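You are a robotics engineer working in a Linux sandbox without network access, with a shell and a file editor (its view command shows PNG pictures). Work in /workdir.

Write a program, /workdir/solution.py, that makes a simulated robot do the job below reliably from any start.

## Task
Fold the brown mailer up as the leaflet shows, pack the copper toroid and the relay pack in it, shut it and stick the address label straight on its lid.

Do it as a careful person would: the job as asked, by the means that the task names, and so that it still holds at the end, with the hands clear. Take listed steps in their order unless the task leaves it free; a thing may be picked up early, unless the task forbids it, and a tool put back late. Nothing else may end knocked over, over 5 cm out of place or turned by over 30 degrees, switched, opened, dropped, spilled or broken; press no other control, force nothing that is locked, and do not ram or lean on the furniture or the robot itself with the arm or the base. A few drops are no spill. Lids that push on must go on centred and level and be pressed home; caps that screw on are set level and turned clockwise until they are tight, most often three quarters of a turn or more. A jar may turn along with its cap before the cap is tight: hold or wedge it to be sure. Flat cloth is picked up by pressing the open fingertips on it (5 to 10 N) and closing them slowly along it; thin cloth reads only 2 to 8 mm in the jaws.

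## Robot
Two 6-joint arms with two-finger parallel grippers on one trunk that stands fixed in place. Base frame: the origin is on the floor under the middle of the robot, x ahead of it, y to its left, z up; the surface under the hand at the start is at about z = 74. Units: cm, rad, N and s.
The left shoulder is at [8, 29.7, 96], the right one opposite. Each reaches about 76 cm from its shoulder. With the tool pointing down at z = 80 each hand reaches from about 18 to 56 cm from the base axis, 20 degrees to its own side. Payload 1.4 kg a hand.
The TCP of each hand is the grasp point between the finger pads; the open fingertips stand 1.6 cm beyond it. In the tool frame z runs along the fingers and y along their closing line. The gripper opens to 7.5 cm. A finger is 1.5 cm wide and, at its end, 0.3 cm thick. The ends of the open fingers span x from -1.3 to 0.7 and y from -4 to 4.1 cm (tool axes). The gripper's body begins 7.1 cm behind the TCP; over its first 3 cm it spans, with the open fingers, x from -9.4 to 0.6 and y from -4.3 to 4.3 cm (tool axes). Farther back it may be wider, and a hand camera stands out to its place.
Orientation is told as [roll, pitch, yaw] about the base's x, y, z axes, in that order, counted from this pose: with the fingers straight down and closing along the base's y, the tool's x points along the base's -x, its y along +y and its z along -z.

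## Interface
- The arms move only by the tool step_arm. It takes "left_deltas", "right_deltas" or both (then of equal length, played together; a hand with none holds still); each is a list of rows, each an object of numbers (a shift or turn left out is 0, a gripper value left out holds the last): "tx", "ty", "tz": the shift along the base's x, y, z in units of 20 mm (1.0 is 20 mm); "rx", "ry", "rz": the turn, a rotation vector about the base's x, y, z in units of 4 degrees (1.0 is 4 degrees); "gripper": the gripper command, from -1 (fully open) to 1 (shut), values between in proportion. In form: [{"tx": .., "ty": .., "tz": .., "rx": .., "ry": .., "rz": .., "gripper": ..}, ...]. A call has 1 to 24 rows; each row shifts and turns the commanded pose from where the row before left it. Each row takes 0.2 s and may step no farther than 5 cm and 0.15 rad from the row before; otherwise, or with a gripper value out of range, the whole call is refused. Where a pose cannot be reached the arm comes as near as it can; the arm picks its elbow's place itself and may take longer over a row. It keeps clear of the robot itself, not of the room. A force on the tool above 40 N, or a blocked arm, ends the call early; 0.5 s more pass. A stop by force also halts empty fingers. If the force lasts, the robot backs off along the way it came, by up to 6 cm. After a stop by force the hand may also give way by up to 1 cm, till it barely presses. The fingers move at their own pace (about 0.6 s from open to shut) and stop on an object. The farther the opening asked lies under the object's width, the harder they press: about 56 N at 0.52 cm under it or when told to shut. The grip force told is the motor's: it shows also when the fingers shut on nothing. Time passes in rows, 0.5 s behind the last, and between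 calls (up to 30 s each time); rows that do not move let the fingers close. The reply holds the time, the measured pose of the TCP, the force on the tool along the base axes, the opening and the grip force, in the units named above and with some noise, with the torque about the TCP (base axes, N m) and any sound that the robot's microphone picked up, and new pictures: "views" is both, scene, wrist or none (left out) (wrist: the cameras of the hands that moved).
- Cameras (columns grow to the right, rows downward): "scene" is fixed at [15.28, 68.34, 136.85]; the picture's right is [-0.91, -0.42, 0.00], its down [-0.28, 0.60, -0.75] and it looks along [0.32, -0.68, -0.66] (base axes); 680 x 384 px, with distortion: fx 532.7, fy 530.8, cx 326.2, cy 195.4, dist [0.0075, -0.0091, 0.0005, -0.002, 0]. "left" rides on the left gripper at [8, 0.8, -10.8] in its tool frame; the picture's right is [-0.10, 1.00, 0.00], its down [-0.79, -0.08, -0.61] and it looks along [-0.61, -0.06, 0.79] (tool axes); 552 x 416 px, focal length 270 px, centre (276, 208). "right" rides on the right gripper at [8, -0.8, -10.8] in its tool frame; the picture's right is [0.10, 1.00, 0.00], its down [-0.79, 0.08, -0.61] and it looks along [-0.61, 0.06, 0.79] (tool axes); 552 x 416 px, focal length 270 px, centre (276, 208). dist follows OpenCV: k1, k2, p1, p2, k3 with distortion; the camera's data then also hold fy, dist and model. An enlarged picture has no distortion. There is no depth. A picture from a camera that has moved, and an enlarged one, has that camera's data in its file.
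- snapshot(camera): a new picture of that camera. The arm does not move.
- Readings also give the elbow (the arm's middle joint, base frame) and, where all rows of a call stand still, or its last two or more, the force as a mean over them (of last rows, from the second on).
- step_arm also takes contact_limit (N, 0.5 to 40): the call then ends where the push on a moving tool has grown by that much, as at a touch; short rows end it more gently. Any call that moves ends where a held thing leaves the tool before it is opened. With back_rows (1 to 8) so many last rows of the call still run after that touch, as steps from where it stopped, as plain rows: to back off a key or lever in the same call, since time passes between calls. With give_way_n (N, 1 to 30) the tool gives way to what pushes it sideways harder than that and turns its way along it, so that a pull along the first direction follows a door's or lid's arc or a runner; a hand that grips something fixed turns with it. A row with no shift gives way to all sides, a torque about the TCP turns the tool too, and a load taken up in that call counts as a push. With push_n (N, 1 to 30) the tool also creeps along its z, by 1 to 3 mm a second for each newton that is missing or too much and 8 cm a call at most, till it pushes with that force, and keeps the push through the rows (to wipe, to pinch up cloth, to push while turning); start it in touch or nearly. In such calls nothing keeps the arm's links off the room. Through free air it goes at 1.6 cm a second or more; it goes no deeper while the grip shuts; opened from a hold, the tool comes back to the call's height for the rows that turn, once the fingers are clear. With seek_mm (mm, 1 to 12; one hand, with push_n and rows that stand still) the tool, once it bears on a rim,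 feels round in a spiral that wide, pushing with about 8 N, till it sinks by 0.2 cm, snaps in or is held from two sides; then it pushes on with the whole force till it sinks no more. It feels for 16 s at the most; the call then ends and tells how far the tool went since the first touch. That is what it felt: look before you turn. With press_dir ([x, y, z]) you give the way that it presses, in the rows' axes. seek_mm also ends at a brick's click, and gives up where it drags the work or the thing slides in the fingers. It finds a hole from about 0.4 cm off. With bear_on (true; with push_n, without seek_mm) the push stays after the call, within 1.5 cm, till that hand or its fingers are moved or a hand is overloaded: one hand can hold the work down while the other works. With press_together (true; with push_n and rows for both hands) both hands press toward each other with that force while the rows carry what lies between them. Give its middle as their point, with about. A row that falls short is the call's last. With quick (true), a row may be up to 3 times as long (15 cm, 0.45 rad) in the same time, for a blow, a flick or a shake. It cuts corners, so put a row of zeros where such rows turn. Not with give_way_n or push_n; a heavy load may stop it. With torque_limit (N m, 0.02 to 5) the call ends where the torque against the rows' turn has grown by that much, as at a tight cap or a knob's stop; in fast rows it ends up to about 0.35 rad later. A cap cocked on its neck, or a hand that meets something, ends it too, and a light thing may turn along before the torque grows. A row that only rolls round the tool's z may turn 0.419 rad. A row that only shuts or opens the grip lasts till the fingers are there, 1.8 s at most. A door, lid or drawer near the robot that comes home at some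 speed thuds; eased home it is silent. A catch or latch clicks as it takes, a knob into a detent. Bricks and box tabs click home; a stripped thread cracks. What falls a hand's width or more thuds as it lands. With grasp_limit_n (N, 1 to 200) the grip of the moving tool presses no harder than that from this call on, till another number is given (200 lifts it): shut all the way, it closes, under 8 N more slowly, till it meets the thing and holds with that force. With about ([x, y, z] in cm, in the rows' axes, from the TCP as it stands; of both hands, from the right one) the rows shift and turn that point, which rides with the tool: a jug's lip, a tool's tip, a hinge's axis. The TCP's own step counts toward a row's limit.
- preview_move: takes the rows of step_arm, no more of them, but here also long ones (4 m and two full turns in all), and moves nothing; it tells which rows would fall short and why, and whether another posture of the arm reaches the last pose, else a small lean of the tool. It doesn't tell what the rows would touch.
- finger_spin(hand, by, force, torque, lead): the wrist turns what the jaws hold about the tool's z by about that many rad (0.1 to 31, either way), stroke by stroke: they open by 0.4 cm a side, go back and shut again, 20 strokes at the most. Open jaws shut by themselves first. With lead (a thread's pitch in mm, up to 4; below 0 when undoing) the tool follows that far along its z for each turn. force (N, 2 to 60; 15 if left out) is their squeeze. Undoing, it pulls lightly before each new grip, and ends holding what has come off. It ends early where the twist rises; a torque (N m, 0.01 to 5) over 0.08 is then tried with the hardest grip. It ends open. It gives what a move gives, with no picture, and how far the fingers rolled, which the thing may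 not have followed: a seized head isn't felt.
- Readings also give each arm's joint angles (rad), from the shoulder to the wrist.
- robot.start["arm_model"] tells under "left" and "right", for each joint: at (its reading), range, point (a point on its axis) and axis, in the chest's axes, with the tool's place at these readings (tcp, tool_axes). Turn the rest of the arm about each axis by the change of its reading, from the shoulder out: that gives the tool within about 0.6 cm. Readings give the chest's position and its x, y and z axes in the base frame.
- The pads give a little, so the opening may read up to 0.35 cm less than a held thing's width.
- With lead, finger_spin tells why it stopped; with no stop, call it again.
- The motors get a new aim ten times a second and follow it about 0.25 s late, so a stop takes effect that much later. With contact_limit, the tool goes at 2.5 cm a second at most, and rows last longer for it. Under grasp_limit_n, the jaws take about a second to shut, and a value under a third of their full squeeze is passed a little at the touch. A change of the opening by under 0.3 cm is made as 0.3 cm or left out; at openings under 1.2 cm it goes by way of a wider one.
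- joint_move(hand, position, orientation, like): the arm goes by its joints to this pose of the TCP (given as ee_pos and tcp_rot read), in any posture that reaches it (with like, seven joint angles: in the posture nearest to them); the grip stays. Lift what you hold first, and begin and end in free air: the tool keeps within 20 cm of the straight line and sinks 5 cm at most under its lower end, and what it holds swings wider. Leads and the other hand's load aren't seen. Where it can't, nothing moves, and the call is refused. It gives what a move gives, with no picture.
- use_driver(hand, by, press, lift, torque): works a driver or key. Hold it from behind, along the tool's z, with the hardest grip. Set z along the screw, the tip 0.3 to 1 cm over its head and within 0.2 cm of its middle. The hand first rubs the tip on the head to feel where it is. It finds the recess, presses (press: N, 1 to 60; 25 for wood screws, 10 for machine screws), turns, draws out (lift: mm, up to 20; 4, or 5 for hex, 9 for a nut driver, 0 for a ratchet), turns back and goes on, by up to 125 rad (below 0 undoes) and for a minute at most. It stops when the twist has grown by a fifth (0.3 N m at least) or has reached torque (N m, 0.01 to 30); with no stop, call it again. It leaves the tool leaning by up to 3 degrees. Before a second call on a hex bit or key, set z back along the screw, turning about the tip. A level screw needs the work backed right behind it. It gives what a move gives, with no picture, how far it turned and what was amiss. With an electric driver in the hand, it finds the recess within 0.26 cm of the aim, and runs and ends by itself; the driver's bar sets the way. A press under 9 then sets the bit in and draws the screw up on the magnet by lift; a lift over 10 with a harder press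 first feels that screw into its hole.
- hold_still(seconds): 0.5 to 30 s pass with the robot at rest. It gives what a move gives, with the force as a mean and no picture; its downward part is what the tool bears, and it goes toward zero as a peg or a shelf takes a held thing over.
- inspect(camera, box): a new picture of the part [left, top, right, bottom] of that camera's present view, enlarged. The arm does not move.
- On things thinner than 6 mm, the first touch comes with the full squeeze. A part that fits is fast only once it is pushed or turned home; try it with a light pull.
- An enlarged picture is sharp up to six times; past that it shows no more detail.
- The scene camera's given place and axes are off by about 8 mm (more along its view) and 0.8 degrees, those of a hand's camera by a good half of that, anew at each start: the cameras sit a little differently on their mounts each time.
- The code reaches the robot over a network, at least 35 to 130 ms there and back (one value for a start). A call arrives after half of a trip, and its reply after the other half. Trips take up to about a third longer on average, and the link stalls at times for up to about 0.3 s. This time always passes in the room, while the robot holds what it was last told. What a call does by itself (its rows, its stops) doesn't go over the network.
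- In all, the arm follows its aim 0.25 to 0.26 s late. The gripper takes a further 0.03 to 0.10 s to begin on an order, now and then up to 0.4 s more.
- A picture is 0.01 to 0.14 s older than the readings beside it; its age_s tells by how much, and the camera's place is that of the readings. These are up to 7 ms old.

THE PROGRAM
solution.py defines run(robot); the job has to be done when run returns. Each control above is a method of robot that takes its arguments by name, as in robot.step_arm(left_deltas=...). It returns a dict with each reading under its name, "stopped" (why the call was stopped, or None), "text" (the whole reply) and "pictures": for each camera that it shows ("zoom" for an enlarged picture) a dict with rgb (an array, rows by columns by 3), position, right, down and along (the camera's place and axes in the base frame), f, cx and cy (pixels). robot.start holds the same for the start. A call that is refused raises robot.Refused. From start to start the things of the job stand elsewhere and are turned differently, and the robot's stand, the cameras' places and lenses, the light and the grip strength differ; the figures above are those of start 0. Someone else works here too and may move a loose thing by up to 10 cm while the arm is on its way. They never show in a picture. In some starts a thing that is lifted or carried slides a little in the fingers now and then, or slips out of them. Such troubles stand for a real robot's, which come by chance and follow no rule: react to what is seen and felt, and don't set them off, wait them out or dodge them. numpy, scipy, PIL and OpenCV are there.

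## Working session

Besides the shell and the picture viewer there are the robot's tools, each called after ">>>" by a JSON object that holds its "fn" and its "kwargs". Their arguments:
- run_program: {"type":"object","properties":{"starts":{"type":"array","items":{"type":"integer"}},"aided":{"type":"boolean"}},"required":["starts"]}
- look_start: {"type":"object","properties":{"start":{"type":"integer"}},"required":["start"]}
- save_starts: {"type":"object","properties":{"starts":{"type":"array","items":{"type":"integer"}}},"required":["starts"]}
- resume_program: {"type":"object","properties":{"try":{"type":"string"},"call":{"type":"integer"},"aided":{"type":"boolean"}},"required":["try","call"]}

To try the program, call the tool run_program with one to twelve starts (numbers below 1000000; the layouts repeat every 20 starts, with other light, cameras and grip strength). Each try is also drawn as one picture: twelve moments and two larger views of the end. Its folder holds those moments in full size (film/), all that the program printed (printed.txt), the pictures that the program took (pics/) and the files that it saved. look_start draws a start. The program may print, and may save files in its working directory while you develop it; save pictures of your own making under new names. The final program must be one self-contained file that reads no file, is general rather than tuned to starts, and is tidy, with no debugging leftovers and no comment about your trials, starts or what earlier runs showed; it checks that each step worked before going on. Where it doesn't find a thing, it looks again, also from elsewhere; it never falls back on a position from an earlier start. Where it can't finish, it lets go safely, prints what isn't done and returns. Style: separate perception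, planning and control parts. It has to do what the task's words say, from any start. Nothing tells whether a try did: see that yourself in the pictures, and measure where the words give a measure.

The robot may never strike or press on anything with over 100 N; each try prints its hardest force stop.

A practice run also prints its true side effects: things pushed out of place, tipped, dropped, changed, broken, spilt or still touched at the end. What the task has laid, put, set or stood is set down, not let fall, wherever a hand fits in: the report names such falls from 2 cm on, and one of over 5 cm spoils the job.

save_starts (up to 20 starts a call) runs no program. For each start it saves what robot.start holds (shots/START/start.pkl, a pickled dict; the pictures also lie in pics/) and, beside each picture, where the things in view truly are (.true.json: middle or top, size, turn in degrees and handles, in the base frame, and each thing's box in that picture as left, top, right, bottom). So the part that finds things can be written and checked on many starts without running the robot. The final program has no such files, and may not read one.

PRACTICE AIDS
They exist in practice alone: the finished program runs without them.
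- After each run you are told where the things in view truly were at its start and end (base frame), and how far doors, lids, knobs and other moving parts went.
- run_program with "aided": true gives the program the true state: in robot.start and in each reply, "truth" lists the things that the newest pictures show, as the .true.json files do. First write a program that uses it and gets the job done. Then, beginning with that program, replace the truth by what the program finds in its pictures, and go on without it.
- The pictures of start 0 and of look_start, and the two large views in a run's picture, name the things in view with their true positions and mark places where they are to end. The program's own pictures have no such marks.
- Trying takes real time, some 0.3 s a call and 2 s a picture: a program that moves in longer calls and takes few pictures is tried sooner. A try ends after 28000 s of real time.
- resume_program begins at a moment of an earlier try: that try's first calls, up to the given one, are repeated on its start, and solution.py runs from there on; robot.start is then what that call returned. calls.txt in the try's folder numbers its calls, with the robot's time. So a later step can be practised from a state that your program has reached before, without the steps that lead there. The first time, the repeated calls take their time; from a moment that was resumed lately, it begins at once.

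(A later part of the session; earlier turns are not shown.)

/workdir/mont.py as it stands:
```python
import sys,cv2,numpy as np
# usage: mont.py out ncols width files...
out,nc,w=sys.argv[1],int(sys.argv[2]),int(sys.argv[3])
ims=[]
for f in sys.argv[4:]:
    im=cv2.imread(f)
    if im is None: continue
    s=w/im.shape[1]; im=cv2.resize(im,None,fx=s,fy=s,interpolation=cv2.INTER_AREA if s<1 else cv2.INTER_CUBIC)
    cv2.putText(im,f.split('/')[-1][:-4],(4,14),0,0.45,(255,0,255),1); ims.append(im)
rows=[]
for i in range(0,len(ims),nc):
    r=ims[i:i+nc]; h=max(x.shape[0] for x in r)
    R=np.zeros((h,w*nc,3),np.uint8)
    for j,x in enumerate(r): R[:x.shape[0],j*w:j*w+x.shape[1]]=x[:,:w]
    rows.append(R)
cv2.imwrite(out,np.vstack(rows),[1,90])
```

```bash
cd /workdir && cat src/00_head.py src/10_mailer.py src/20_belief.py
```

```text
"""Folds a roll-end mailer, packs it, shuts it and labels it. Units: cm, rad, N, s."""
import math

import cv2
import numpy as np
from scipy.optimize import least_squares
from scipy.spatial.transform import Rotation

# ---------------------------------------------------------------- geometry

X, Y, Z = np.eye(3)
TOOL_DOWN = np.diag([-1.0, 1.0, -1.0])
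HANDS = ("left", "right")
rad, deg = np.radians, np.degrees


def vec(*values):
    return np.array(values, float)


def unit(v):
    v = np.asarray(v, float)
    return v / np.linalg.norm(v)


def rot(rotvec):
    """Rotation matrix of a rotation vector."""
    return cv2.Rodrigues(np.asarray(rotvec, float))[0]


def rotvec(matrix):
    return Rotation.from_matrix(matrix).as_rotvec()


def pose(position=(0, 0, 0), rotation=np.eye(3)):
    """Homogeneous transform."""
    t = np.eye(4)
    t[:3, :3] = rotation
    t[:3, 3] = position
    return t


def inv(t):
    return pose(-t[:3, :3].T @ t[:3, 3], t[:3, :3].T)


def apply(t, points):
    return np.asarray(points, float) @ t[:3, :3].T + t[:3, 3]


def turn_about(point, turn):
    """Transform that turns by a rotation vector about a point."""
    r = rot(turn)
    return pose(point - r @ point, r)


def blend(a, b, share):
    """The pose that lies a share of the way from a to b."""
    turn = rotvec(b[:3, :3] @ a[:3, :3].T)
    return pose(a[:3, 3] + share * (b[:3, 3] - a[:3, 3]), rot(share * turn) @ a[:3, :3])


def gap(a, b):
    """Distance and angle between two poses."""
    return np.linalg.norm(a[:3, 3] - b[:3, 3]), np.linalg.norm(rotvec(a[:3, :3] @ b[:3, :3].T))


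def wrap(angle):
    return (angle + math.pi) % (2 * math.pi) - math.pi


def read_pose(reply, hand):
    angles = Rotation.from_euler("xyz", reply[hand + "_tcp_rot"])
    return pose(reply[hand + "_ee_pos"], angles.as_matrix() @ TOOL_DOWN)


class Kinematics:
    """Forward and inverse kinematics of one arm, in the base frame."""

    JOINTS = [0, 1, 3, 4, 5, 6]

    def __init__(self, start, hand):
        model = start["arm_model"][hand]
        chest = pose(start["chest position"], np.array(start["chest axes"]).T)
        pick = lambda key: np.array(model[key], float)[self.JOINTS]
        self.hand = hand
        self.rest = pick("at")
        self.limits = pick("range")
        self.points = apply(chest, pick("point"))
        self.axes = np.array([unit(chest[:3, :3] @ a) for a in pick("axis")])
        tool = Rotation.from_matrix(np.array(model["tool_axes"]).T).as_matrix()
        self.tool = chest @ pose(model["tcp"], tool)

    def angles(self, reply):
        return np.array(reply[self.hand + "_joint angles"])[self.JOINTS]

    def chain(self, q):
        """Tool pose, and a point and the axis of each joint."""
        t, points, axes = np.eye(4), [], []
        for point, axis, turn in zip(self.points, self.axes, q - self.rest):
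            points.append(apply(t, point))
            axes.append(t[:3, :3] @ axis)
            t = t @ turn_about(point, axis * turn)
        return t @ self.tool, np.array(points), np.array(axes)

    def jacobian(self, q):
        tool, points, axes = self.chain(q)
        return tool, np.vstack([np.cross(axes, tool[:3, 3] - points).T, axes.T])

    def solve(self, target, seed, steps=30):
        """Joint angles nearest to the target within the limits, and the miss in cm."""
        q = np.array(seed, float)
        weight = vec(1, 1, 1, 15, 15, 15)
        for _ in range(steps):
            tool, jac = self.jacobian(q)
            miss = weight * np.r_[target[:3, 3] - tool[:3, 3], rotvec(target[:3, :3] @ tool[:3, :3].T)]
            if np.linalg.norm(miss) < 0.01:
                break
            jac = jac * weight[:, None]
            step = np.linalg.solve(jac.T @ jac + 0.5 * np.eye(6), jac.T @ miss)
            step *= min(1.0, 0.5 / np.abs(step).max())
            q = np.clip(q + step, *self.limits.T)
        return q, np.linalg.norm(miss)

    def margin(self, q):
        return min((q - self.limits[:, 0]).min(), (self.limits[:, 1] - q).min())
# ---------------------------------------------------------------- the mailer's shape
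# Its frame: origin under the middle of the base, x to the right, y to the back, z up.

CARD = 0.15
HALF_LENGTH, HALF_WIDTH, HEIGHT = 8.83, 4.55, 5.62
SIDES = {"left": -1, "right": 1}


def _mirrored(half):
    return half + [(-u, v) for u, v in reversed(half)]


def _panels():
    """name: (parent, point on the hinge, hinge axis, outline when flat)."""
    notch = [(1.1 * math.cos(a), -10.2 + 1.1 * math.sin(a)) for a in rad([0, 25, 50, 77])]
    tuck = [(5.07 + 2.2 * math.cos(a), 21.82 + 2.2 * math.sin(a)) for a in rad([0, 22.5, 45, 67.5, 90])]
    panels = {
        "base": (None, (0, 0), X, _mirrored([(8.83, -4.55), (8.83, 4.55)])),
        "front": ("base", (0, -4.55), -X, _mirrored(notch[::-1] + [(8.6, -10.2), (8.6, -4.55)])),
        "back": ("base", (0, 4.55), X, _mirrored([(8.6, 4.55), (8.6, 10.17)])),
        "lid": ("back", (0, 10.17), X, _mirrored([(7.8, 10.17), (7.8, 18.98)])),
        "tuck": ("lid", (0, 18.88), X, _mirrored([(7.27, 18.88)] + tuck)),
    }
    ear = [(8.5, 4.9), (12.25, 4.9), (12.66, 5.3), (12.66, 8.39), (10.2, 9.85), (8.5, 9.97)]
    wing = [(7.7, 10.45), (8.6, 10.6), (9.6, 11.08), (10.64, 11.92), (11.6, 13.0), (12.44, 14.2), (12.44, 16.62),
            (7.7, 18.42)]
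    for side, s in SIDES.items():
        def add(name, parent, outline, hinge):
            points = [(s * u, v) for u, v in outline]
            panels[side + " " + name] = (parent, (s * hinge, 0), -s * Y, points[::s])
        add("outer", "base", [(8.83, -4.72), (14.52, -4.72), (14.52, 4.72), (8.83, 4.72)], 8.83)
        add("top", side + " outer", [(14.44, -4.3), (15.11, -4.3), (15.11, 4.3), (14.44, 4.3)], 14.44)
        add("inner", side + " top", [(15.11, -4.28), (20.58, -4.02), (20.58, 4.02), (15.11, 4.28)], 15.11)
        add("back ear", "back", ear, 8.5)
        add("front ear", "front", [(u, -v) for u, v in reversed(ear)], 8.5)
        add("wing", "lid", wing, 7.7)
    return {name: (parent, vec(*hinge, CARD / 2), axis, np.array([(u, v, CARD / 2) for u, v in outline]))
            for name, (parent, hinge, axis, outline) in panels.items()}


PANELS = _panels()
PANEL_NAMES = list(PANELS)
HINGES = PANEL_NAMES[1:]


def panel_poses(angles):
    """For each panel, the transform from the flat blank to its place at these hinge angles."""
    poses = {"base": np.eye(4)}
    for name in HINGES:
        parent, point, axis, _ = PANELS[name]
        angle = angles.get(name, 0.0)
        poses[name] = poses[parent] @ turn_about(point, axis * angle) if angle else poses[parent]
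    return poses
# ---------------------------------------------------------------- perception: cameras and estimation

TABLE_Z = 74.0
TIP = 1.6  # the fingertips stand this far beyond the TCP


class Picture:
    """An undistorted picture with its pinhole model and the pose that the robot reads for it."""

    def __init__(self, data, source):
        self.source = source
        self.f, self.centre = data["f"], vec(data["cx"] - 0.5, data["cy"] - 0.5)
        self.rgb = np.ascontiguousarray(data["rgb"])
        if np.any(data.get("dist", 0)):
            matrix = lambda fy: np.array([[self.f, 0, self.centre[0]], [0, fy, self.centre[1]], [0, 0, 1]])
            self.rgb = cv2.undistort(self.rgb, matrix(data["fy"]), np.array(data["dist"]), None, matrix(self.f))
        axes = np.array([data["right"], data["down"], data["along"]]).T
        self.read = pose(data["position"], Rotation.from_matrix(axes).as_matrix())
        self.pose = self.read
        self.size = vec(*self.rgb.shape[1::-1])
        self.smooth = cv2.GaussianBlur(self.rgb.astype(np.float32), (0, 0), 0.7) + 4
        self.warmth = 1 - self.smooth[..., 2] / self.smooth[..., 0]

    def project(self, points):
        local = apply(inv(self.pose), points)
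        return local[..., :2] / np.maximum(local[..., 2:], 1e-3) * self.f + self.centre

    def rays(self, pixels):
        flat = (np.asarray(pixels, float) - self.centre) / self.f
        return np.concatenate([flat, np.ones_like(flat[..., :1])], -1) @ self.pose[:3, :3].T

    def on_level(self, pixels, height):
        """Where the rays of these pixels meet a level plane."""
        rays = self.rays(pixels)
        return self.pose[:3, 3] + rays * (height - self.pose[2, 3]) / rays[..., 2:]

    def gradients(self, points, normals):
        """How the pixel of each point moves along its normal as the point moves in the room."""
        local = apply(inv(self.pose), points)
        along = -np.sum(normals * local[:, :2], 1) / local[:, 2]
        return (np.c_[normals, along] * self.f / local[:, 2:]) @ self.pose[:3, :3].T


def sample(image, pixels, border=0.0):
    pixels = pixels.astype(np.float32)
    return cv2.remap(image, pixels[..., 0], pixels[..., 1], cv2.INTER_LINEAR, borderValue=[border] * 3)


def twisted(t, twist):
    """A pose shifted, and turned about its own origin, along the base's axes."""
    return pose(t[:3, 3] + twist[:3], rot(twist[3:]) @ t[:3, :3])


def gravity_torques(tool, points, axes):
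    """Rough torque (N m) that the links' weight puts on each joint."""
    centres = [points[0], (points[1] + points[2]) / 2, (points[2] + points[3]) / 2, points[4], points[5],
               apply(tool, [-4.4, 0, -10])]
    weights = vec(0, 1.4, 1.0, 0.45, 0.4, 0.7) * 0.0981
    return vec(*[np.cross(weights[j:] @ (np.array(centres[j:]) - points[j]), -Z) @ axes[j] for j in range(6)])


def error_basis(kinematics, q, drive):
    """Twists of the true tool against the read one, a column for each unknown of unit variance:
    joint offsets, the tool's seat, sag, play (drive: each joint's last direction) and the arm's footing."""
    tool, points, axes = kinematics.chain(q)
    joints = np.vstack([np.cross(axes, tool[:3, 3] - points).T, axes.T]) * rad(1)
    seat = np.kron(np.diag([0.4, rad(1.5)]), tool[:3, :3])
    sag = joints * gravity_torques(tool, points, axes) * vec(0, 0.1, 0.1, 1, 1, 0)
    shift = np.eye(6, 3) * 0.3
    lean = np.vstack([np.cross(np.eye(3), tool[:3, 3] - points[0]).T, np.eye(3)]) * rad(0.6)
    return np.hstack([joints * 1.5, seat, sag[:, 1:5], joints * drive * 0.15, shift, lean])


class Belief:
    """Gaussian estimate of both arms' errors, the scene camera's error and the mailer's state."""

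    SIZES = {"left": 28, "right": 28, "left jitter": 6, "right jitter": 6, "scene": 6, "box": 6,
             "hinges": len(HINGES)}
    JITTER = np.r_[[0.06] * 3, [rad(0.17)] * 3]

    def __init__(self):
        ends = np.cumsum(list(self.SIZES.values()))
        self.part = {name: np.arange(end - size, end) for (name, size), end in zip(self.SIZES.items(), ends)}
        self.mean = np.zeros(ends[-1])
        self.cov = np.eye(ends[-1])
        self.reset("scene", 0, np.r_[[0.9] * 3, [rad(0.8)] * 3])
        for hand in HANDS:
            self.hand_moved(hand)

    def reset(self, part, mean, sigma):
        index = self.part[part] if isinstance(part, str) else np.atleast_1d(part)
        self.mean[index] = mean
        self.cov[index, :] = self.cov[:, index] = 0
        self.cov[index, index] = np.square(sigma)

    def loosen(self, part, sigma):
        index = self.part[part] if isinstance(part, str) else np.atleast_1d(part)
        self.cov[index, index] += np.square(sigma)

    def hand_moved(self, hand):
        self.reset(hand + " jitter", 0, self.JITTER)

    def hinge(self, name):
        return self.part["hinges"][HINGES.index(name)]

    def set_flat(self, position, yaw, sigma):
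        self.reset("box", np.r_[position[:2], TABLE_Z, 0, 0, yaw], [sigma, sigma, 0.02, 1e-3, 1e-3, sigma / 15])
        self.reset("hinges", 0, 2e-3)

    def expect(self, name, angle, sigma):
        self.reset(self.hinge(name), rad(angle), rad(sigma))

    @property
    def box(self):
        state = self.mean[self.part["box"]]
        return pose(state[:3], rot(np.r_[state[3:5], 0]) @ rot(Z * state[5]))

    @property
    def angles(self):
        return dict(zip(HINGES, self.mean[self.part["hinges"]]))

    def arm_error(self, hand, basis):
        return basis @ self.mean[self.part[hand]] + self.mean[self.part[hand + " jitter"]]

    def place_camera(self, picture):
        """Sets the picture's true pose; returns its twist's Jacobian and the point that it turns about."""
        jacobian = np.zeros((6, len(self.mean)))
        if picture.source == "scene":
            picture.pose = twisted(picture.read, self.mean[self.part["scene"]])
            jacobian[:, self.part["scene"]] = np.eye(6)
            return jacobian, picture.pose[:3, 3]
        tool = twisted(picture.tool, self.arm_error(picture.source, picture.basis))
        picture.pose = tool @ picture.mount
        jacobian[:, self.part[picture.source]] = picture.basis
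        jacobian[:, self.part[picture.source + " jitter"]] = np.eye(6)
        return jacobian, tool[:3, 3]

    def copy(self):
        other = Belief()
        other.mean, other.cov = self.mean.copy(), self.cov.copy()
        return other


def inside_polygon(polygon, points):
    a, b = polygon[:, :2], np.roll(polygon[:, :2], -1, 0)
    x, y = points[:, :1], points[:, 1:2]
    crossing = (b[:, 0] - a[:, 0]) * (y - a[:, 1]) / (b[:, 1] - a[:, 1] + 1e-12) + a[:, 0]
    return np.sum(((a[:, 1] > y) != (b[:, 1] > y)) & (x < crossing), 1) % 2 == 1


class Outline:
    """Points along the edges of the mailer's panels."""

    def __init__(self, spacing=0.4):
        points, outward, panel = [], [], []
        for index, (_, _, _, corners) in enumerate(PANELS.values()):
            for a, b in zip(corners, np.roll(corners, -1, 0)):
                count = max(1, int(np.linalg.norm(b - a) / spacing))
                points += [a + (b - a) * (i + 0.5) / count for i in range(count)]
                outward += [np.cross(unit(b - a), Z)] * count
                panel += [index] * count
        self.points, self.outward, self.panel = np.array(points), np.array(outward), np.array(panel)
        self.carries = np.zeros((len(PANELS), len(HINGES)))
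        for index, name in enumerate(PANEL_NAMES):
            while name != "base":
                self.carries[index, HINGES.index(name)] = 1
                name = PANELS[name][0]

    @staticmethod
    def first_hit(poses, eye, targets):
        """Share of the way from the eye to each target at which a panel is met first (inf for none)."""
        nearest = np.full(len(targets), np.inf)
        for t, (_, _, _, corners) in zip(poses, PANELS.values()):
            back = inv(t)
            start, way = apply(back, eye), (targets - eye) @ back[:3, :3].T
            share = (CARD / 2 - start[2]) / np.where(np.abs(way[:, 2]) < 1e-9, 1e-9, way[:, 2])
            hit = (share > 0) & inside_polygon(corners, start + share[:, None] * way)
            nearest = np.where(hit, np.minimum(nearest, share), nearest)
        return nearest

    def placed(self, belief):
        box = belief.box
        local = panel_poses(belief.angles)
        poses = np.array([box @ local[name] for name in PANEL_NAMES])
        own = poses[self.panel]
        points = np.einsum("nij,nj->ni", own[:, :3, :3], self.points) + own[:, :3, 3]
        return poses, points, np.einsum("nij,nj->ni", own[:, :3, :3], self.outward), own[:, :3, 2]

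    def jacobian(self, belief, poses, chosen, points, gradients):
        """Rows for residuals with these gradients, over the mailer's part of the state."""
        rows = np.zeros((len(points), len(belief.mean)))
        rows[:, belief.part["box"]] = np.c_[gradients, np.cross(points - poses[0, :3, 3], gradients)]
        for j, name in enumerate(HINGES):
            _, pivot, axis, _ = PANELS[name]
            t = poses[j + 1]
            lever = np.cross(points - apply(t, pivot), gradients) @ (t[:3, :3] @ axis)
            rows[:, belief.hinge(name)] = lever * self.carries[self.panel[chosen], j]
        return rows


OUTLINE = Outline()


def silhouette_matches(picture, poses, points, outward, faces, reach):
    """Pairs the mailer's silhouette with steps from card to a paler ground in the picture."""
    eye = picture.pose[:3, 3]
    pixels = picture.project(points)
    tangents = picture.project(points + 0.05 * np.cross(faces, outward)) - pixels
    normals = tangents[:, ::-1] * [1, -1] / (np.linalg.norm(tangents, axis=1, keepdims=True) + 1e-9)
    normals *= np.sign(np.sum(normals * (picture.project(points + 0.05 * outward) - pixels), 1))[:, None]
    chosen = np.flatnonzero(np.all((pixels > 3) & (pixels < picture.size - 4), 1))
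    scale = picture.f / np.linalg.norm(points - eye, axis=1)
    for beyond in (0.1, 0.5):
        probes = eye + picture.rays(pixels[chosen] + normals[chosen] * beyond * scale[chosen, None])
        chosen = chosen[np.isinf(Outline.first_hit(poses, eye, probes))]
    if len(chosen) < 3:
        return chosen[:0], np.zeros((0, 2)), np.zeros((0, 2))
    pixels, normals = pixels[chosen], normals[chosen]
    steps = np.arange(-reach - 2, reach + 2.1, 0.5)
    lines = pixels[:, None] + normals[:, None] * steps[None, :, None]
    warmth = sample(picture.warmth, lines, np.nan)
    dark = sample(cv2.dilate((picture.smooth.max(2) < 75).astype(np.float32), np.ones((5, 5))), lines, 1.0) > 0
    drop = np.nan_to_num(warmth[:, :-4] - warmth[:, 4:]) * ~(dark[:, :-4] | dark[:, 4:]) * (warmth[:, 4:] < 0.3)
    steps, rows = steps[2:-2], np.arange(len(chosen))
    best = np.clip(np.argmax(drop * np.exp(-0.5 * (steps / reach) ** 2), 1), 2, len(steps) - 3)
    near = np.maximum(np.stack([drop[rows, best + k] for k in range(-2, 3)], 1), 0)
    offsets = steps[best] + 0.5 * (near @ np.arange(-2, 3)) / (near.sum(1) + 1e-9)
    good = (drop[rows, best] > 0.07) & ~dark[:, dark.shape[1] // 2]
    return chosen[good], normals[good], (pixels + normals * offsets[:, None])[good]


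def fit_mailer(belief, pictures, reaches=(30, 20, 12, 8, 5, 3, 3)):
    """Updates the belief from these pictures; returns the number of edge points that agree."""
    prior, precision = belief.mean.copy(), np.linalg.inv(belief.cov)
    for reach in reaches:
        poses, points, outward, faces = OUTLINE.placed(belief)
        rows, misses = [], []
        for picture in pictures:
            camera, pivot = belief.place_camera(picture)
            chosen, normals, targets = silhouette_matches(picture, poses, points, outward, faces, reach)
            gradients = picture.gradients(points[chosen], normals)
            rows.append(OUTLINE.jacobian(belief, poses, chosen, points[chosen], gradients)
                        - np.c_[gradients, np.cross(points[chosen] - pivot, gradients)] @ camera)
            misses.append(np.sum((targets - picture.project(points[chosen])) * normals, 1))
        rows, misses = np.vstack(rows), np.concatenate(misses)
        step, sigma = np.zeros_like(prior), max(reach / 4, 0.8)
        for width in (reach / 2, reach / 4, reach / 5, reach / 5):
            weights = 1 / (1 + ((misses - rows @ step) / width) ** 2) / sigma ** 2
            information = precision + rows.T @ (rows * weights[:, None])
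            step = np.linalg.solve(information, rows.T @ (weights * misses) + precision @ (prior - belief.mean))
        belief.mean = belief.mean + step
    belief.cov = np.linalg.inv(information)
    for picture in pictures:
        belief.place_camera(picture)
    return int(np.sum(np.abs(misses - rows @ step) < 1))


def find_fingertips(picture, mount):
    """The camera's mount, shifted so that the open fingertips lie where the picture shows them."""
    corners = np.array([[0.55, s * 3.87, TIP - 0.02] for s in (-1, 1)])
    picture.pose = mount
    bright = picture.smooth.max(2)
    found = []
    for pixel in picture.project(corners):
        radius = 0.085 * picture.f
        left, top = np.maximum(pixel - radius, 0).astype(int)
        patch = bright[top:int(pixel[1] + radius), left:int(pixel[0] + radius)]
        level = (np.percentile(patch, 3) + np.percentile(patch, 60)) / 2
        _, labels = cv2.connectedComponents((patch < level).astype(np.uint8))
        counts = np.bincount(labels[-1])[1:]
        if not counts.any():
            return None
        rows, columns = np.nonzero(labels == 1 + np.argmax(counts))
        end = rows < rows.min() + 0.005 * picture.f
        found.append(vec(left + columns[end].mean(), top + rows.min() - 0.5))

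    def misses(shift):
        picture.pose = pose(shift) @ mount
        return np.r_[(picture.project(corners) - found).ravel(), shift]

    fit = least_squares(misses, np.zeros(3))
    return pose(fit.x) @ mount if np.linalg.norm(fit.x) < 1.5 and np.abs(fit.fun[:4]).max() < 0.015 * picture.f else None
```

```bash
cd /workdir && cat src/40_control.py exp/dev.py exp/e6.py build.py
```

```text
# ---------------------------------------------------------------- control

OPEN = 7.5
JOINT_SLACK = rad([0.06, 0.07, 0.08, 0.15, 0.15, 0.4])
JOINT_FRICTION = rad([0.4, 1.2, 1.0, 0.75, 0.8, 0.8])  # how far each joint trails its command
JOINT_STIFFNESS = vec(80, 80, 80, 10, 10, 10) * 100  # N cm / rad


class Arm:
    """One arm: turns true tool poses into commands, with its errors and friction allowed for."""

    def __init__(self, start, hand, belief):
        self.hand, self.belief = hand, belief
        self.kinematics = Kinematics(start, hand)
        self.drive, self.trim, self.q = np.zeros(6), np.zeros(6), None
        self.friction = np.array([JOINT_FRICTION, JOINT_FRICTION])
        self.width = OPEN
        self.read(start)
        self.command = self.reading
        self.aim = self.sent = self.q
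        self.nominal_mount = self.mount = inv(self.reading) @ Picture(start["pictures"][hand], hand).read

    def read(self, reply):
        self.reading, self.q_before = read_pose(reply, self.hand), self.q
        self.q = self.kinematics.solve(self.reading, self.kinematics.angles(reply))[0]
        self.opening = reply[self.hand + "_grip_width"]

    def basis(self, q):
        return error_basis(self.kinematics, q, self.drive)

    def true_pose(self, q):
        return twisted(self.kinematics.chain(q)[0], self.belief.arm_error(self.hand, self.basis(q)))

    @property
    def tool(self):
        return self.true_pose(self.q)

    @property
    def goal(self):
        return self.true_pose(self.aim)

    @property
    def miss(self):
        """How far the fingertips are from their aim."""
        tips = [[0, s * self.width / 2, TIP] for s in (-1, 1)]
        read, aimed = (apply(self.kinematics.chain(q)[0], tips) for q in (self.q, self.aim))
        return np.linalg.norm(read - aimed, axis=1).max()

    def joints_for(self, target, seed):
        """Joint readings at which the tool is truly at the target, and the miss in cm."""
        q = seed
        for _ in range(2):
            error = self.belief.arm_error(self.hand, self.basis(q))
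            q, miss = self.kinematics.solve(twisted(target, -error), q)
        return q, miss

    def learn_friction(self):
        """After a move in free air: takes each joint's lag as its friction in that direction."""
        lag = (self.sent - self.q) * np.sign(self.drive)
        moved = (np.abs(self.drive) > 0.99) & (np.abs(self.q - self.q_before) > rad(0.15))
        side, joint = (self.drive > 0).astype(int)[moved], np.flatnonzero(moved)
        self.friction[side, joint] = np.clip(lag[moved], 0.2 * JOINT_FRICTION[moved], 2 * JOINT_FRICTION[moved])

    def correct(self):
        """Sets the leads so that the next row takes out what is left of the last move's error."""
        error = self.aim - self.q
        off = np.abs(error) > JOINT_SLACK
        onward = off & (error * self.drive > 0)
        self.trim = np.where(onward, np.clip(self.trim + 0.9 * error, -JOINT_FRICTION * 1.5, JOINT_FRICTION * 1.5),
                             np.where(off, 0, self.trim))
        self.drive = np.where(off, np.sign(error), self.drive)

    def row(self, q, force=None):
        """The next command on the way to these joint angles, while pushing with a force."""
        drive = np.clip(self.drive + (q - self.aim) / rad(0.05), -1, 1)
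        self.trim = np.where(drive * self.drive > 0, self.trim, 0) * np.exp(-np.abs(q - self.aim) / rad(15))
        self.drive, self.aim = drive, q
        q = q + 0.8 * drive * np.where(drive > 0, self.friction[1], self.friction[0]) + self.trim
        if force is not None:
            tool, points, axes = self.kinematics.chain(self.aim)
            q = q + np.cross(axes, apply(tool, [0, 0, TIP]) - points) @ force / JOINT_STIFFNESS
        self.sent = q
        target = self.kinematics.chain(np.clip(q, *(self.kinematics.limits + [0.004, -0.004]).T))[0]
        distance, angle = gap(self.command, target)
        target = blend(self.command, target, min(1.0, 4.9 / max(distance, 1e-9), 0.148 / max(angle, 1e-9)))
        shift = (target[:3, 3] - self.command[:3, 3]) / 2
        turn = deg(rotvec(target[:3, :3] @ self.command[:3, :3].T)) / 4
        self.command = target
        row = dict(zip(("tx", "ty", "tz", "rx", "ry", "rz"), map(float, np.r_[shift, turn])))
        row["gripper"] = float(np.clip(1 - 2 * self.width / OPEN, -1, 1))
        return row


class Step:
    """One row's aim for one hand."""

    def __init__(self, target, width=None, force=None):
        self.target, self.width, self.force = target, width, force


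class Rig:
    """The robot: both arms and the cameras."""

    def __init__(self, robot):
        self.robot, self.belief = robot, Belief()
        self.arms = {hand: Arm(robot.start, hand, self.belief) for hand in HANDS}
        self.reply = robot.start

    def send(self, rows, **options):
        self.reply = self.robot.step_arm(**{hand + "_deltas": r for hand, r in rows.items()}, **options)
        for arm in self.arms.values():
            arm.read(self.reply)
        if self.reply["stopped"]:
            print("stopped:", self.reply["stopped"])
            for hand in rows:
                self.arms[hand].command, self.arms[hand].aim = self.arms[hand].reading, self.arms[hand].q
        return not self.reply["stopped"]

    def play(self, paths, **options):
        """Plays lists of steps, one for each hand, together."""
        count = max(map(len, paths.values()))
        for first in range(0, count, 24):
            rows = {hand: [] for hand in paths}
            for i in range(first, min(first + 24, count)):
                for hand, path in paths.items():
                    arm, step = self.arms[hand], path[min(i, len(path) - 1)]
                    q, miss = arm.joints_for(step.target, arm.aim)
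                    if miss > 0.3:
                        raise RuntimeError(f"out of reach {hand} {miss:.1f} {q}")
                    arm.width = arm.width if step.width is None else step.width
                    rows[hand].append(arm.row(q, step.force))
            if not self.send(rows, **options):
                return False
        return True

    def line(self, start, end, speed=2.5, **step):
        distance, angle = gap(start, end)
        count = max(1, math.ceil(max(distance / speed, angle / min(0.1, speed * 0.06))))
        return [Step(blend(start, end, (i + 1) / count), **step) for i in range(count)]

    def go(self, speed=2.5, width=None, force=None, rest=0, **targets):
        """Straight moves of one or both hands."""
        return self.play({hand: self.line(self.arms[hand].goal, target, speed, width=width, force=force)
                          + [Step(target, width, force)] * rest for hand, target in targets.items()})

    def settle(self, *hands, within=0.08, tries=4):
        """In free air: corrects the hands until their fingertips are where they were sent."""
        for attempt in range(tries):
            arms = [self.arms[hand] for hand in hands if self.arms[hand].miss > within]
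            if not arms:
                break
            for arm in arms:
                if attempt:
                    arm.correct()
                else:
                    arm.learn_friction()
                    arm.trim = np.zeros(6)
            self.send({arm.hand: [arm.row(arm.aim) for _ in range(2)] for arm in arms})

    def wrap_picture(self, data, source):
        picture = Picture(data, source)
        if source != "scene":
            arm = self.arms[source]
            picture.tool, picture.basis, picture.mount = arm.reading, arm.basis(arm.q), arm.mount
        self.belief.place_camera(picture)
        return picture

    def picture(self, source, box=None):
        if box is None:
            return self.wrap_picture(self.robot.snapshot(camera=source)["pictures"][source], source)
        reply = self.robot.inspect(camera=source, box=[int(v) for v in box])
        return self.wrap_picture(reply["pictures"]["zoom"], source)
import pickle,time,os
np.set_printoptions(precision=2,suppress=True,linewidth=200)
def down(p,yaw=0,pitch=0,roll=0):
    return pose(p,rot(Z*rad(yaw))@rot(Y*rad(pitch))@rot(X*rad(roll))@TOOL_DOWN)
class Spy:
    """counts calls, keeps the newest truth"""
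    def __init__(s,robot,n=0): s.r=robot; s.n=n; s.start=robot.start; s.Refused=robot.Refused; s.truth={}; s.eat(robot.start)
    def eat(s,r):
        s.fresh={t['name'].replace('brown mailer ',''):t for t in (r.get('truth') or [])}; s.truth.update(s.fresh)
    def __getattr__(s,name):
        def f(**k):
            s.n+=1; r=getattr(s.r,name)(**k); s.eat(r)
            for l in r['text'].split('\n'):
                if 'sound' in l or 'click' in l or 'thud' in l: print('   [%d] %s'%(s.n,l))
            return r
        return f
def state_of(rig):
    return dict(n=rig.robot.n,mean=rig.belief.mean,cov=rig.belief.cov,start=rig.first,arms={h:{k:v for k,v in a.__dict__.items() if k not in('belief','kinematics')} for h,a in rig.arms.items()},extra=getattr(rig,'extra',{}))
def checkpoint(rig,name):
    pickle.dump(state_of(rig),open(name+'.pkl','wb')); print('CHECKPOINT',name,'call',rig.robot.n)
def make_rig(robot,path=None):
    if path is None:
        rig=Rig(Spy(robot)); rig.first={k:v for k,v in robot.start.items()}; return rig
    st=pickle.load(open('/workdir/runs/'+path+'.pkl','rb')); spy=Spy(robot,st['n']); spy.start=st['start']
    rig=Rig(spy); rig.first=st['start']; rig.belief.mean=st['mean']; rig.belief.cov=st['cov']; rig.extra=st['extra']
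    for h,a in rig.arms.items(): a.__dict__.update(st['arms'][h])
    return rig
def overlay(rig,p,name):
    im=cv2.cvtColor(p.rgb,cv2.COLOR_RGB2BGR).copy(); poses=OUTLINE.placed(rig.belief)[0]
    for t,(_,_,_,c) in zip(poses,PANELS.values()):
        cv2.polylines(im,[(p.project(apply(t,c))*16).astype('i4')],True,(0,255,0),1,cv2.LINE_AA,4)
    cv2.imwrite(name+'.png',im)
def true_box(rig):
    m=rig.robot.truth['brown mailer']; return pose(m['centre'][:2]+[74],rot(Z*rad(m['yaw'])))
SHOT=[0]
def shot(rig,tag='',at=(0,3,3),r=17,hands=()):
    if 'sc' not in rig.__dict__: rig.sc=rig.wrap_picture(rig.first['pictures']['scene'],'scene')
    c=apply(rig.belief.box,at); u=rig.sc.project(c); w=r*rig.sc.f/np.linalg.norm(c-rig.sc.pose[:3,3]); S=rig.sc.size
    p=rig.picture('scene',[max(0,u[0]-w*1.4),max(0,u[1]-w*.8),min(S[0],u[0]+w*1.4),min(S[1],u[1]+w*.8)])
    SHOT[0]+=1; cv2.imwrite('s%02d_%s.png'%(SHOT[0],tag),p.rgb[...,::-1]); fr=dict(rig.robot.fresh)
    for h in hands:
        q=rig.picture(h); cv2.imwrite('s%02d_%s_%s.png'%(SHOT[0],tag,h),q.rgb[...,::-1]); fr.update(rig.robot.fresh)
    m=fr.get('brown mailer',{}); ab=lambda n:''.join(w[0] for w in n.split()) if n not in('lid',) else n
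    print(SHOT[0],tag,m.get('centre'),m.get('yaw'),m.get('tilt'),' '.join('%s=%d'%(ab(n),t['now']) for n,t in sorted(fr.items()) if 'now' in t and abs(t['now'])>.6))
    return p
def terr(rig,h):
    a=rig.arms[h]; return np.r_[a.tool[:3,3]-a.goal[:3,3],deg(rotvec(a.tool[:3,:3]@a.goal[:3,:3].T))]
def calibrate_dev(rig):
    m=rig.robot.truth['brown mailer']; c=np.array(m['centre']); rig.belief.set_flat(c,rad(m['yaw']),.1)
    rig.go(left=down([32,40,96]),right=down([32,-40,96]))
    for h,s in SIDES.items():
        arm=rig.arms[h]; rig.go(**{h:down([36,-s*30,92])})
        p=rig.picture(h,[166,135,386,235]); mt=find_fingertips(p,arm.nominal_mount); print(h,'mount shift',(mt@inv(arm.nominal_mount))[:3,3]); arm.mount=mt
        for d,yaw,pitch,roll in [([5,-10,14],0,0,0),([3,-4,10],50,-25,0),([0,0,10],-20,-25,20),([0,-4,9],30,0,-25),([3,-9,8],80,-10,0),([3,0,8],0,-20,0)]:
            rig.go(**{h:down(c+[d[0],s*d[1],d[2]],s*yaw,pitch,s*roll)},rest=2); rig.belief.hand_moved(h)
            e=terr(rig,h); p=rig.picture(h); t0=arm.tool; n=fit_mailer(rig.belief,[p]); print(h,n,'track',e,'innov',arm.tool[:3,3]-t0[:3,3],deg(gap(arm.tool,t0)[1]).round(2))
        overlay(rig,p,'cal_'+h); rig.go(**{h:down([32,-s*35,94])})
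    p=rig.picture('scene'); print('scene',fit_mailer(rig.belief,[p],(10,6,4,3,3))); overlay(rig,p,'cal_scene'); print(rig.belief.mean[rig.belief.part['box']])

def tp(rig,p,yaw=0,pitch=0,roll=0,at=(0,0,TIP),M=None):
    """tool pose with its point `at` on box-frame point p; yaw 0 = camera toward the front wall; pitch<0: points toward -x_tool side; """
    M=rig.belief.box if M is None else M
    R=M[:3,:3]@rot(Z*rad(90))@down(0,yaw,pitch,roll)[:3,:3]
    return pose(apply(M,p)-R@np.array(at,float),R)
def tipin(rig,h,at=(0,0,TIP),M=None):
    return apply(inv(rig.belief.box if M is None else M)@rig.arms[h].tool,at)
def run(robot):
    rig=make_rig(robot,'011_start14/cal'); M=rig.belief.box[:3,:3]
    rig.go(width=0,left=tp(rig,[-6,3.5,3],0,0,-15),right=tp(rig,[4,-11,3],90,-20,0),rest=1); rig.settle('left','right')
    rig.go(speed=1,left=tp(rig,[-6,3.5,.15],0,0,-15)); rig.go(left=rig.arms['left'].goal,force=-Z*10)
    def P(th,r,lag=.3):
        a=rad(th); return tp(rig,[4,-4.55-r*np.cos(a)-lag,r*np.sin(a)],90,-20,0,at=(.5,0,TIP))
    rig.go(speed=.6,right=P(0,6.0)); print(tipin(rig,'right',(.5,0,TIP)))
    for f in (2,4):
        rig.go(speed=.4,right=P(0,5.65),force=M@[0,f,-1]); print(f,tipin(rig,'right',(.5,0,TIP)),deg(rig.arms['right'].sent-rig.arms['right'].q))
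    rig.play({'right':[Step(P(t,5.65-1.2*max(0,t-15)/35),force=M@[0,4*np.clip((45-t)/25,0,1),0]) for t in range(3,50,3)]}); print(tipin(rig,'right')); shot(rig,'up',(0,-4,3),9,['right'])
    checkpoint(rig,'f45'); lo=48
    if rig.robot.truth['front wall']['now']<20: return
    for hi in (70,90,110,130,150):
        rig.play({'right':[Step(P(t,4.3)) for t in range(lo,hi+1,5)]}); shot(rig,'at%d'%hi,(0,-4,3),9)
        lo=max(hi-75,20)
        rig.play({'right':[Step(P(t,4.3 if t>40 else 4.3+(40-t)*.03)) for t in range(hi,lo-1,-7)]}); shot(rig,'back%d'%lo,(0,-4,3),9)
    for i in range(3):
        rig.robot.hold_still(seconds=8); shot(rig,'wait',(0,-4,3),9)
import sys,glob
parts=[open(f).read() for f in sorted(glob.glob('src/*.py'))]
parts+=[open(f).read() for f in sys.argv[1:]]
open('solution.py','w').write('\n\n'.join(p.strip('\n')+'\n' for p in parts))
compile(open('solution.py').read(),'solution.py','exec')
```

```bash
cd /workdir && ls v runs/011_start14 runs/013_start14 runs/004_start4 runs/003_start4 && cat runs/013_start14/printed.txt | head -60
```

```text
runs/003_start4:
calls.txt
film
film.png
pics
printed.txt
solution.py

runs/004_start4:
calls.txt
film
film.png
pics
printed.txt
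solution.py

runs/011_start14:
cal.pkl
cal_left.png
cal_right.png
cal_scene.png
calls.txt
film
film.png
held.pkl
pics
printed.txt
s01_push0.png
s02_lift0.png
s03_free.png
s04_push15.png
s05_lift15.png
s06_free.png
s07_push30.png
s08_lift30.png
s09_free.png
s10_push45.png
s11_lift45.png
s12_free.png
solution.py

runs/013_start14:
calls.txt
f45.pkl
film
film.png
pics
printed.txt
s01_up.png
s01_up_right.png
solution.py

v:
a.jpg
a.png
b.jpg
m0.jpg
m1.jpg
rect.png
[  4.34 -10.98   0.24]
2 [  3.97 -10.38   0.27] [-0.48  1.34 -1.49 -0.91  0.52 -0.92]
4 [  4.12 -10.15   0.25] [-0.86  1.04 -1.89 -3.03  1.78 -1.35]
[ 3.52 -7.85  3.62]
1 up [38.4, 2.3, 74.1] -84.0 0 
CHECKPOINT f45 call 45
```

View /workdir/start0/pics/000_scene.png

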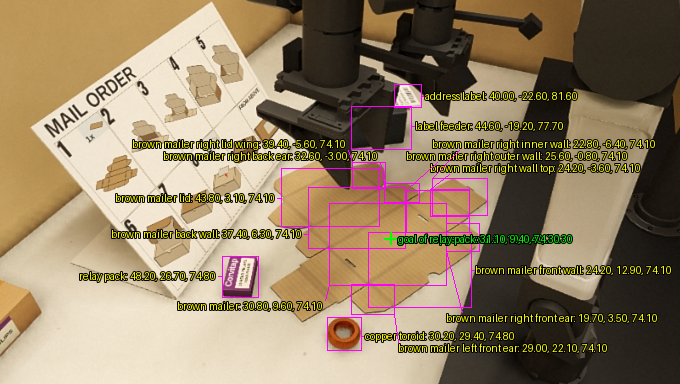

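```bash
cd /workdir && ls runs/002_start4/pics runs/003_start4/pics runs/004_start4/pics; python3 mont.py v/a.jpg 2 700 runs/013_start14/s01_up.png runs/013_start14/s01_up_right.png runs/011_start14/s01_push0.png runs/011_start14/s02_lift0.png; cat runs/011_start14/printed.txt
```

```text
runs/002_start4/pics:
000_left.json
000_left.png
000_right.json
000_right.png
000_scene.json
000_scene.png
001_zoom.json
001_zoom.png

runs/003_start4/pics:
000_left.json
000_left.png
000_right.json
000_right.png
000_scene.json
000_scene.png
001_zoom.json
001_zoom.png
002_zoom.json
002_zoom.png
003_zoom.json
003_zoom.png
004_zoom.json
004_zoom.png
005_zoom.json
005_zoom.png
006_zoom.json
006_zoom.png
007_zoom.json
007_zoom.png
008_zoom.json
008_zoom.png
009_zoom.json
009_zoom.png

runs/004_start4/pics:
000_left.json
000_left.png
000_right.json
000_right.png
000_scene.json
000_scene.png
002_zoom.json
002_zoom.png
003_zoom.json
003_zoom.png
004_zoom.json
004_zoom.png
005_zoom.json
005_zoom.png
006_zoom.json
006_zoom.png
007_zoom.json
007_zoom.png
008_left.json
008_left.png
009_zoom.json
009_zoom.png
left mount shift [-0.42 -0.16 -0.19]
left 160 track [-0.29 -0.35  0.07 -0.69  0.01 -0.29] innov [-0.16  0.3   0.17] 1.9
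left 197 track [-0.18  0.11 -0.58  0.62  0.82  0.37] innov [-0.14  0.6  -0.45] 0.37
left 172 track [-0.19  0.29 -0.53  0.76  1.1   0.12] innov [-0.08  0.21 -0.14] 0.39
left 145 track [-0.   -0.14  0.1  -0.57  0.28  0.17] innov [-0.01  0.03 -0.17] 0.23
left 227 track [-0.05  0.09 -0.53  0.5   0.7  -0.05] innov [-0.11 -0.23  0.02] 0.42
left 144 track [ 0.03  0.05  0.14 -0.08 -0.07 -0.42] innov [-0.07  0.06 -0.05] 0.15
right mount shift [-0.13 -0.19  0.2 ]
right 151 track [-0.19  0.3   0.05  0.51  0.12  0.29] innov [-0.15 -0.08  0.16] 3.21
right 214 track [-0.26 -0.32 -0.77 -0.87  1.03 -0.61] innov [ 0.14 -0.48 -0.46] 0.87
right 175 track [-0.26 -0.28 -0.62 -0.72  1.16  0.27] innov [ 0.07 -0.18 -0.05] 0.42
right 142 track [ 0.01  0.03  0.13  0.85 -0.22 -0.49] innov [ 0.03  0.15 -0.08] 0.4
right 223 track [-0.32 -0.37 -0.64 -1.02  0.88 -0.53] innov [-0.1   0.3   0.03] 0.39
right 156 track [-0.02 -0.01  0.24  0.39 -0.26  0.2 ] innov [ 0.01 -0.05 -0.03] 0.1
scene 254
[38.15  2.38 74.   -0.    0.   -1.48]
CHECKPOINT cal call 32
[-0.12  0.27  0.01  0.48  0.09 -0.32] [-0.22 -0.03  0.1  -0.31  0.33  0.05]
4 [ 0.04  0.02  0.02 -0.03  0.15  0.01] [ 0.08  0.07  0.06  0.06 -0.16  0.06]
[-3.08 -0.06  0.21]
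CHECKPOINT held call 39
roll 0 [21.62  2.46  0.89]
[21.63  2.45  0.11]
[20.79  2.4   0.14] [-0.03 -0.86  0.14 -1.42 -0.18  0.28]
1 push0 [38.2, 2.4, 74.1] -85.0 0 
[20.59  2.34  1.81]
2 lift0 [38.2, 2.4, 74.1] -85.0 0 riw=3 row=4 rwt=3
3 free [38.2, 2.4, 74.1] -85.0 0 riw=0 rwt=0
roll 15 [21.64  2.35  0.85]
[21.66  2.51  0.14]
[21.52  2.48  0.15] [ 0.11 -1.56  0.17 -2.01 -0.08 -0.23]
4 push15 [38.2, 2.4, 74.1] -85.0 0 riw=0 rwt=0
[20.67  2.3   1.56]
5 lift15 [38.2, 2.4, 74.1] -85.0 0 riw=2 row=4 rwt=2
6 free [38.2, 2.4, 74.1] -85.0 0 riw=1 rwt=0
roll 30 [21.59  2.45  1.01]
[21.65  2.26  0.18]
[21.17  2.44  0.21] [ 0.05 -1.25  0.23 -0.79  0.56 -0.63]
7 push30 [38.2, 2.4, 74.1] -85.0 0 riw=1 rwt=0
[20.65  2.35  1.76]
8 lift30 [38.2, 2.4, 74.1] -85.0 0 riw=3 row=4 rwt=3
9 free [38.2, 2.4, 74.1] -85.0 0 riw=0 rwt=0
roll 45 [21.75  2.56  1.05]
[21.85  2.34  0.18]
[21.33  2.51  0.21] [ 0.12 -1.41  0.23 -0.65  0.35 -1.33]
10 push45 [38.2, 2.4, 74.1] -85.0 0 riw=0 rwt=0
[19.69  2.49  2.  ]
11 lift45 [38.2, 2.4, 74.1] -85.0 0 riw=0 rwt=0
12 free [38.2, 2.4, 74.1] -85.0 0 riw=0 rwt=0
```

View /workdir/v/a.jpg

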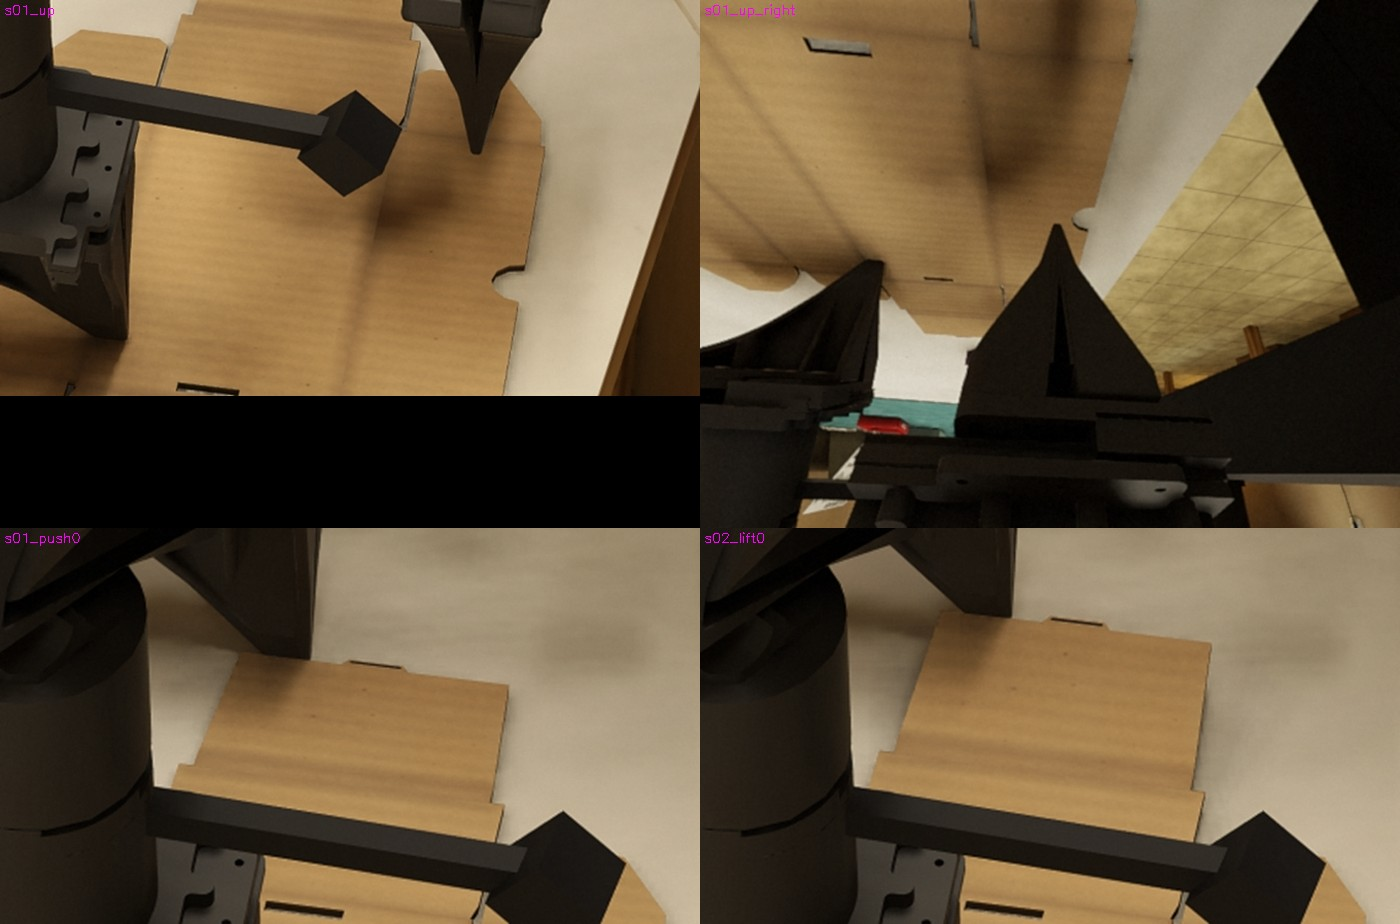

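```bash
cd /workdir && python3 mont.py v/a.jpg 3 600 runs/004_start4/pics/00[2-7]_zoom.png
```

```text
(no output)
```

View /workdir/v/a.jpg

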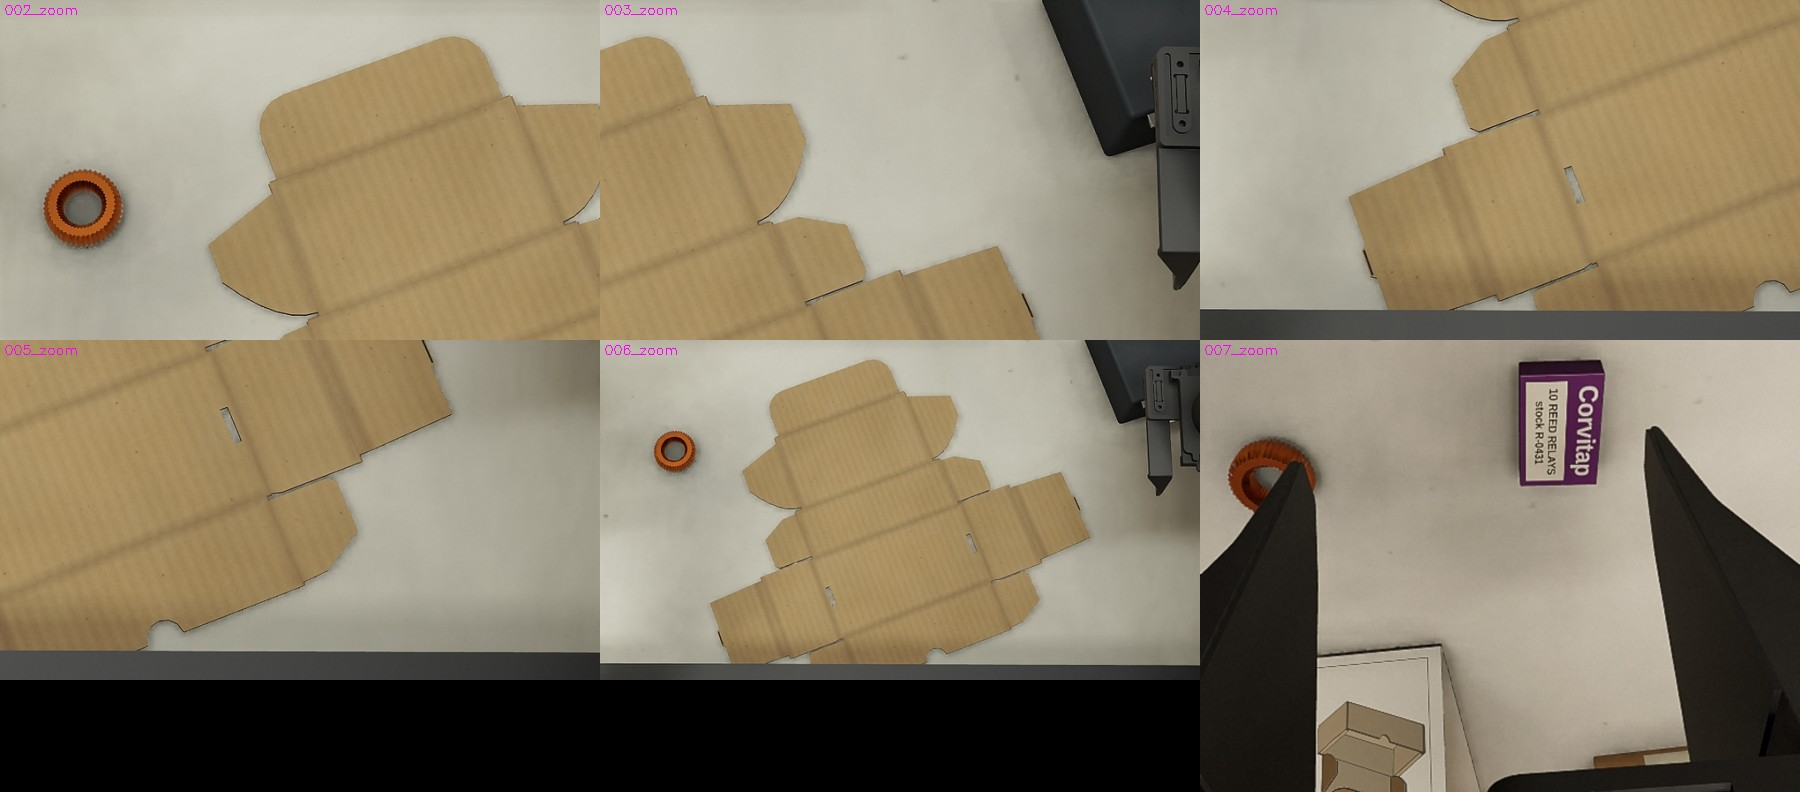

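```bash
cd /workdir && python3 mont.py v/a.jpg 3 600 runs/003_start4/pics/00[1-9]_zoom.png
```

```text
(no output)
```

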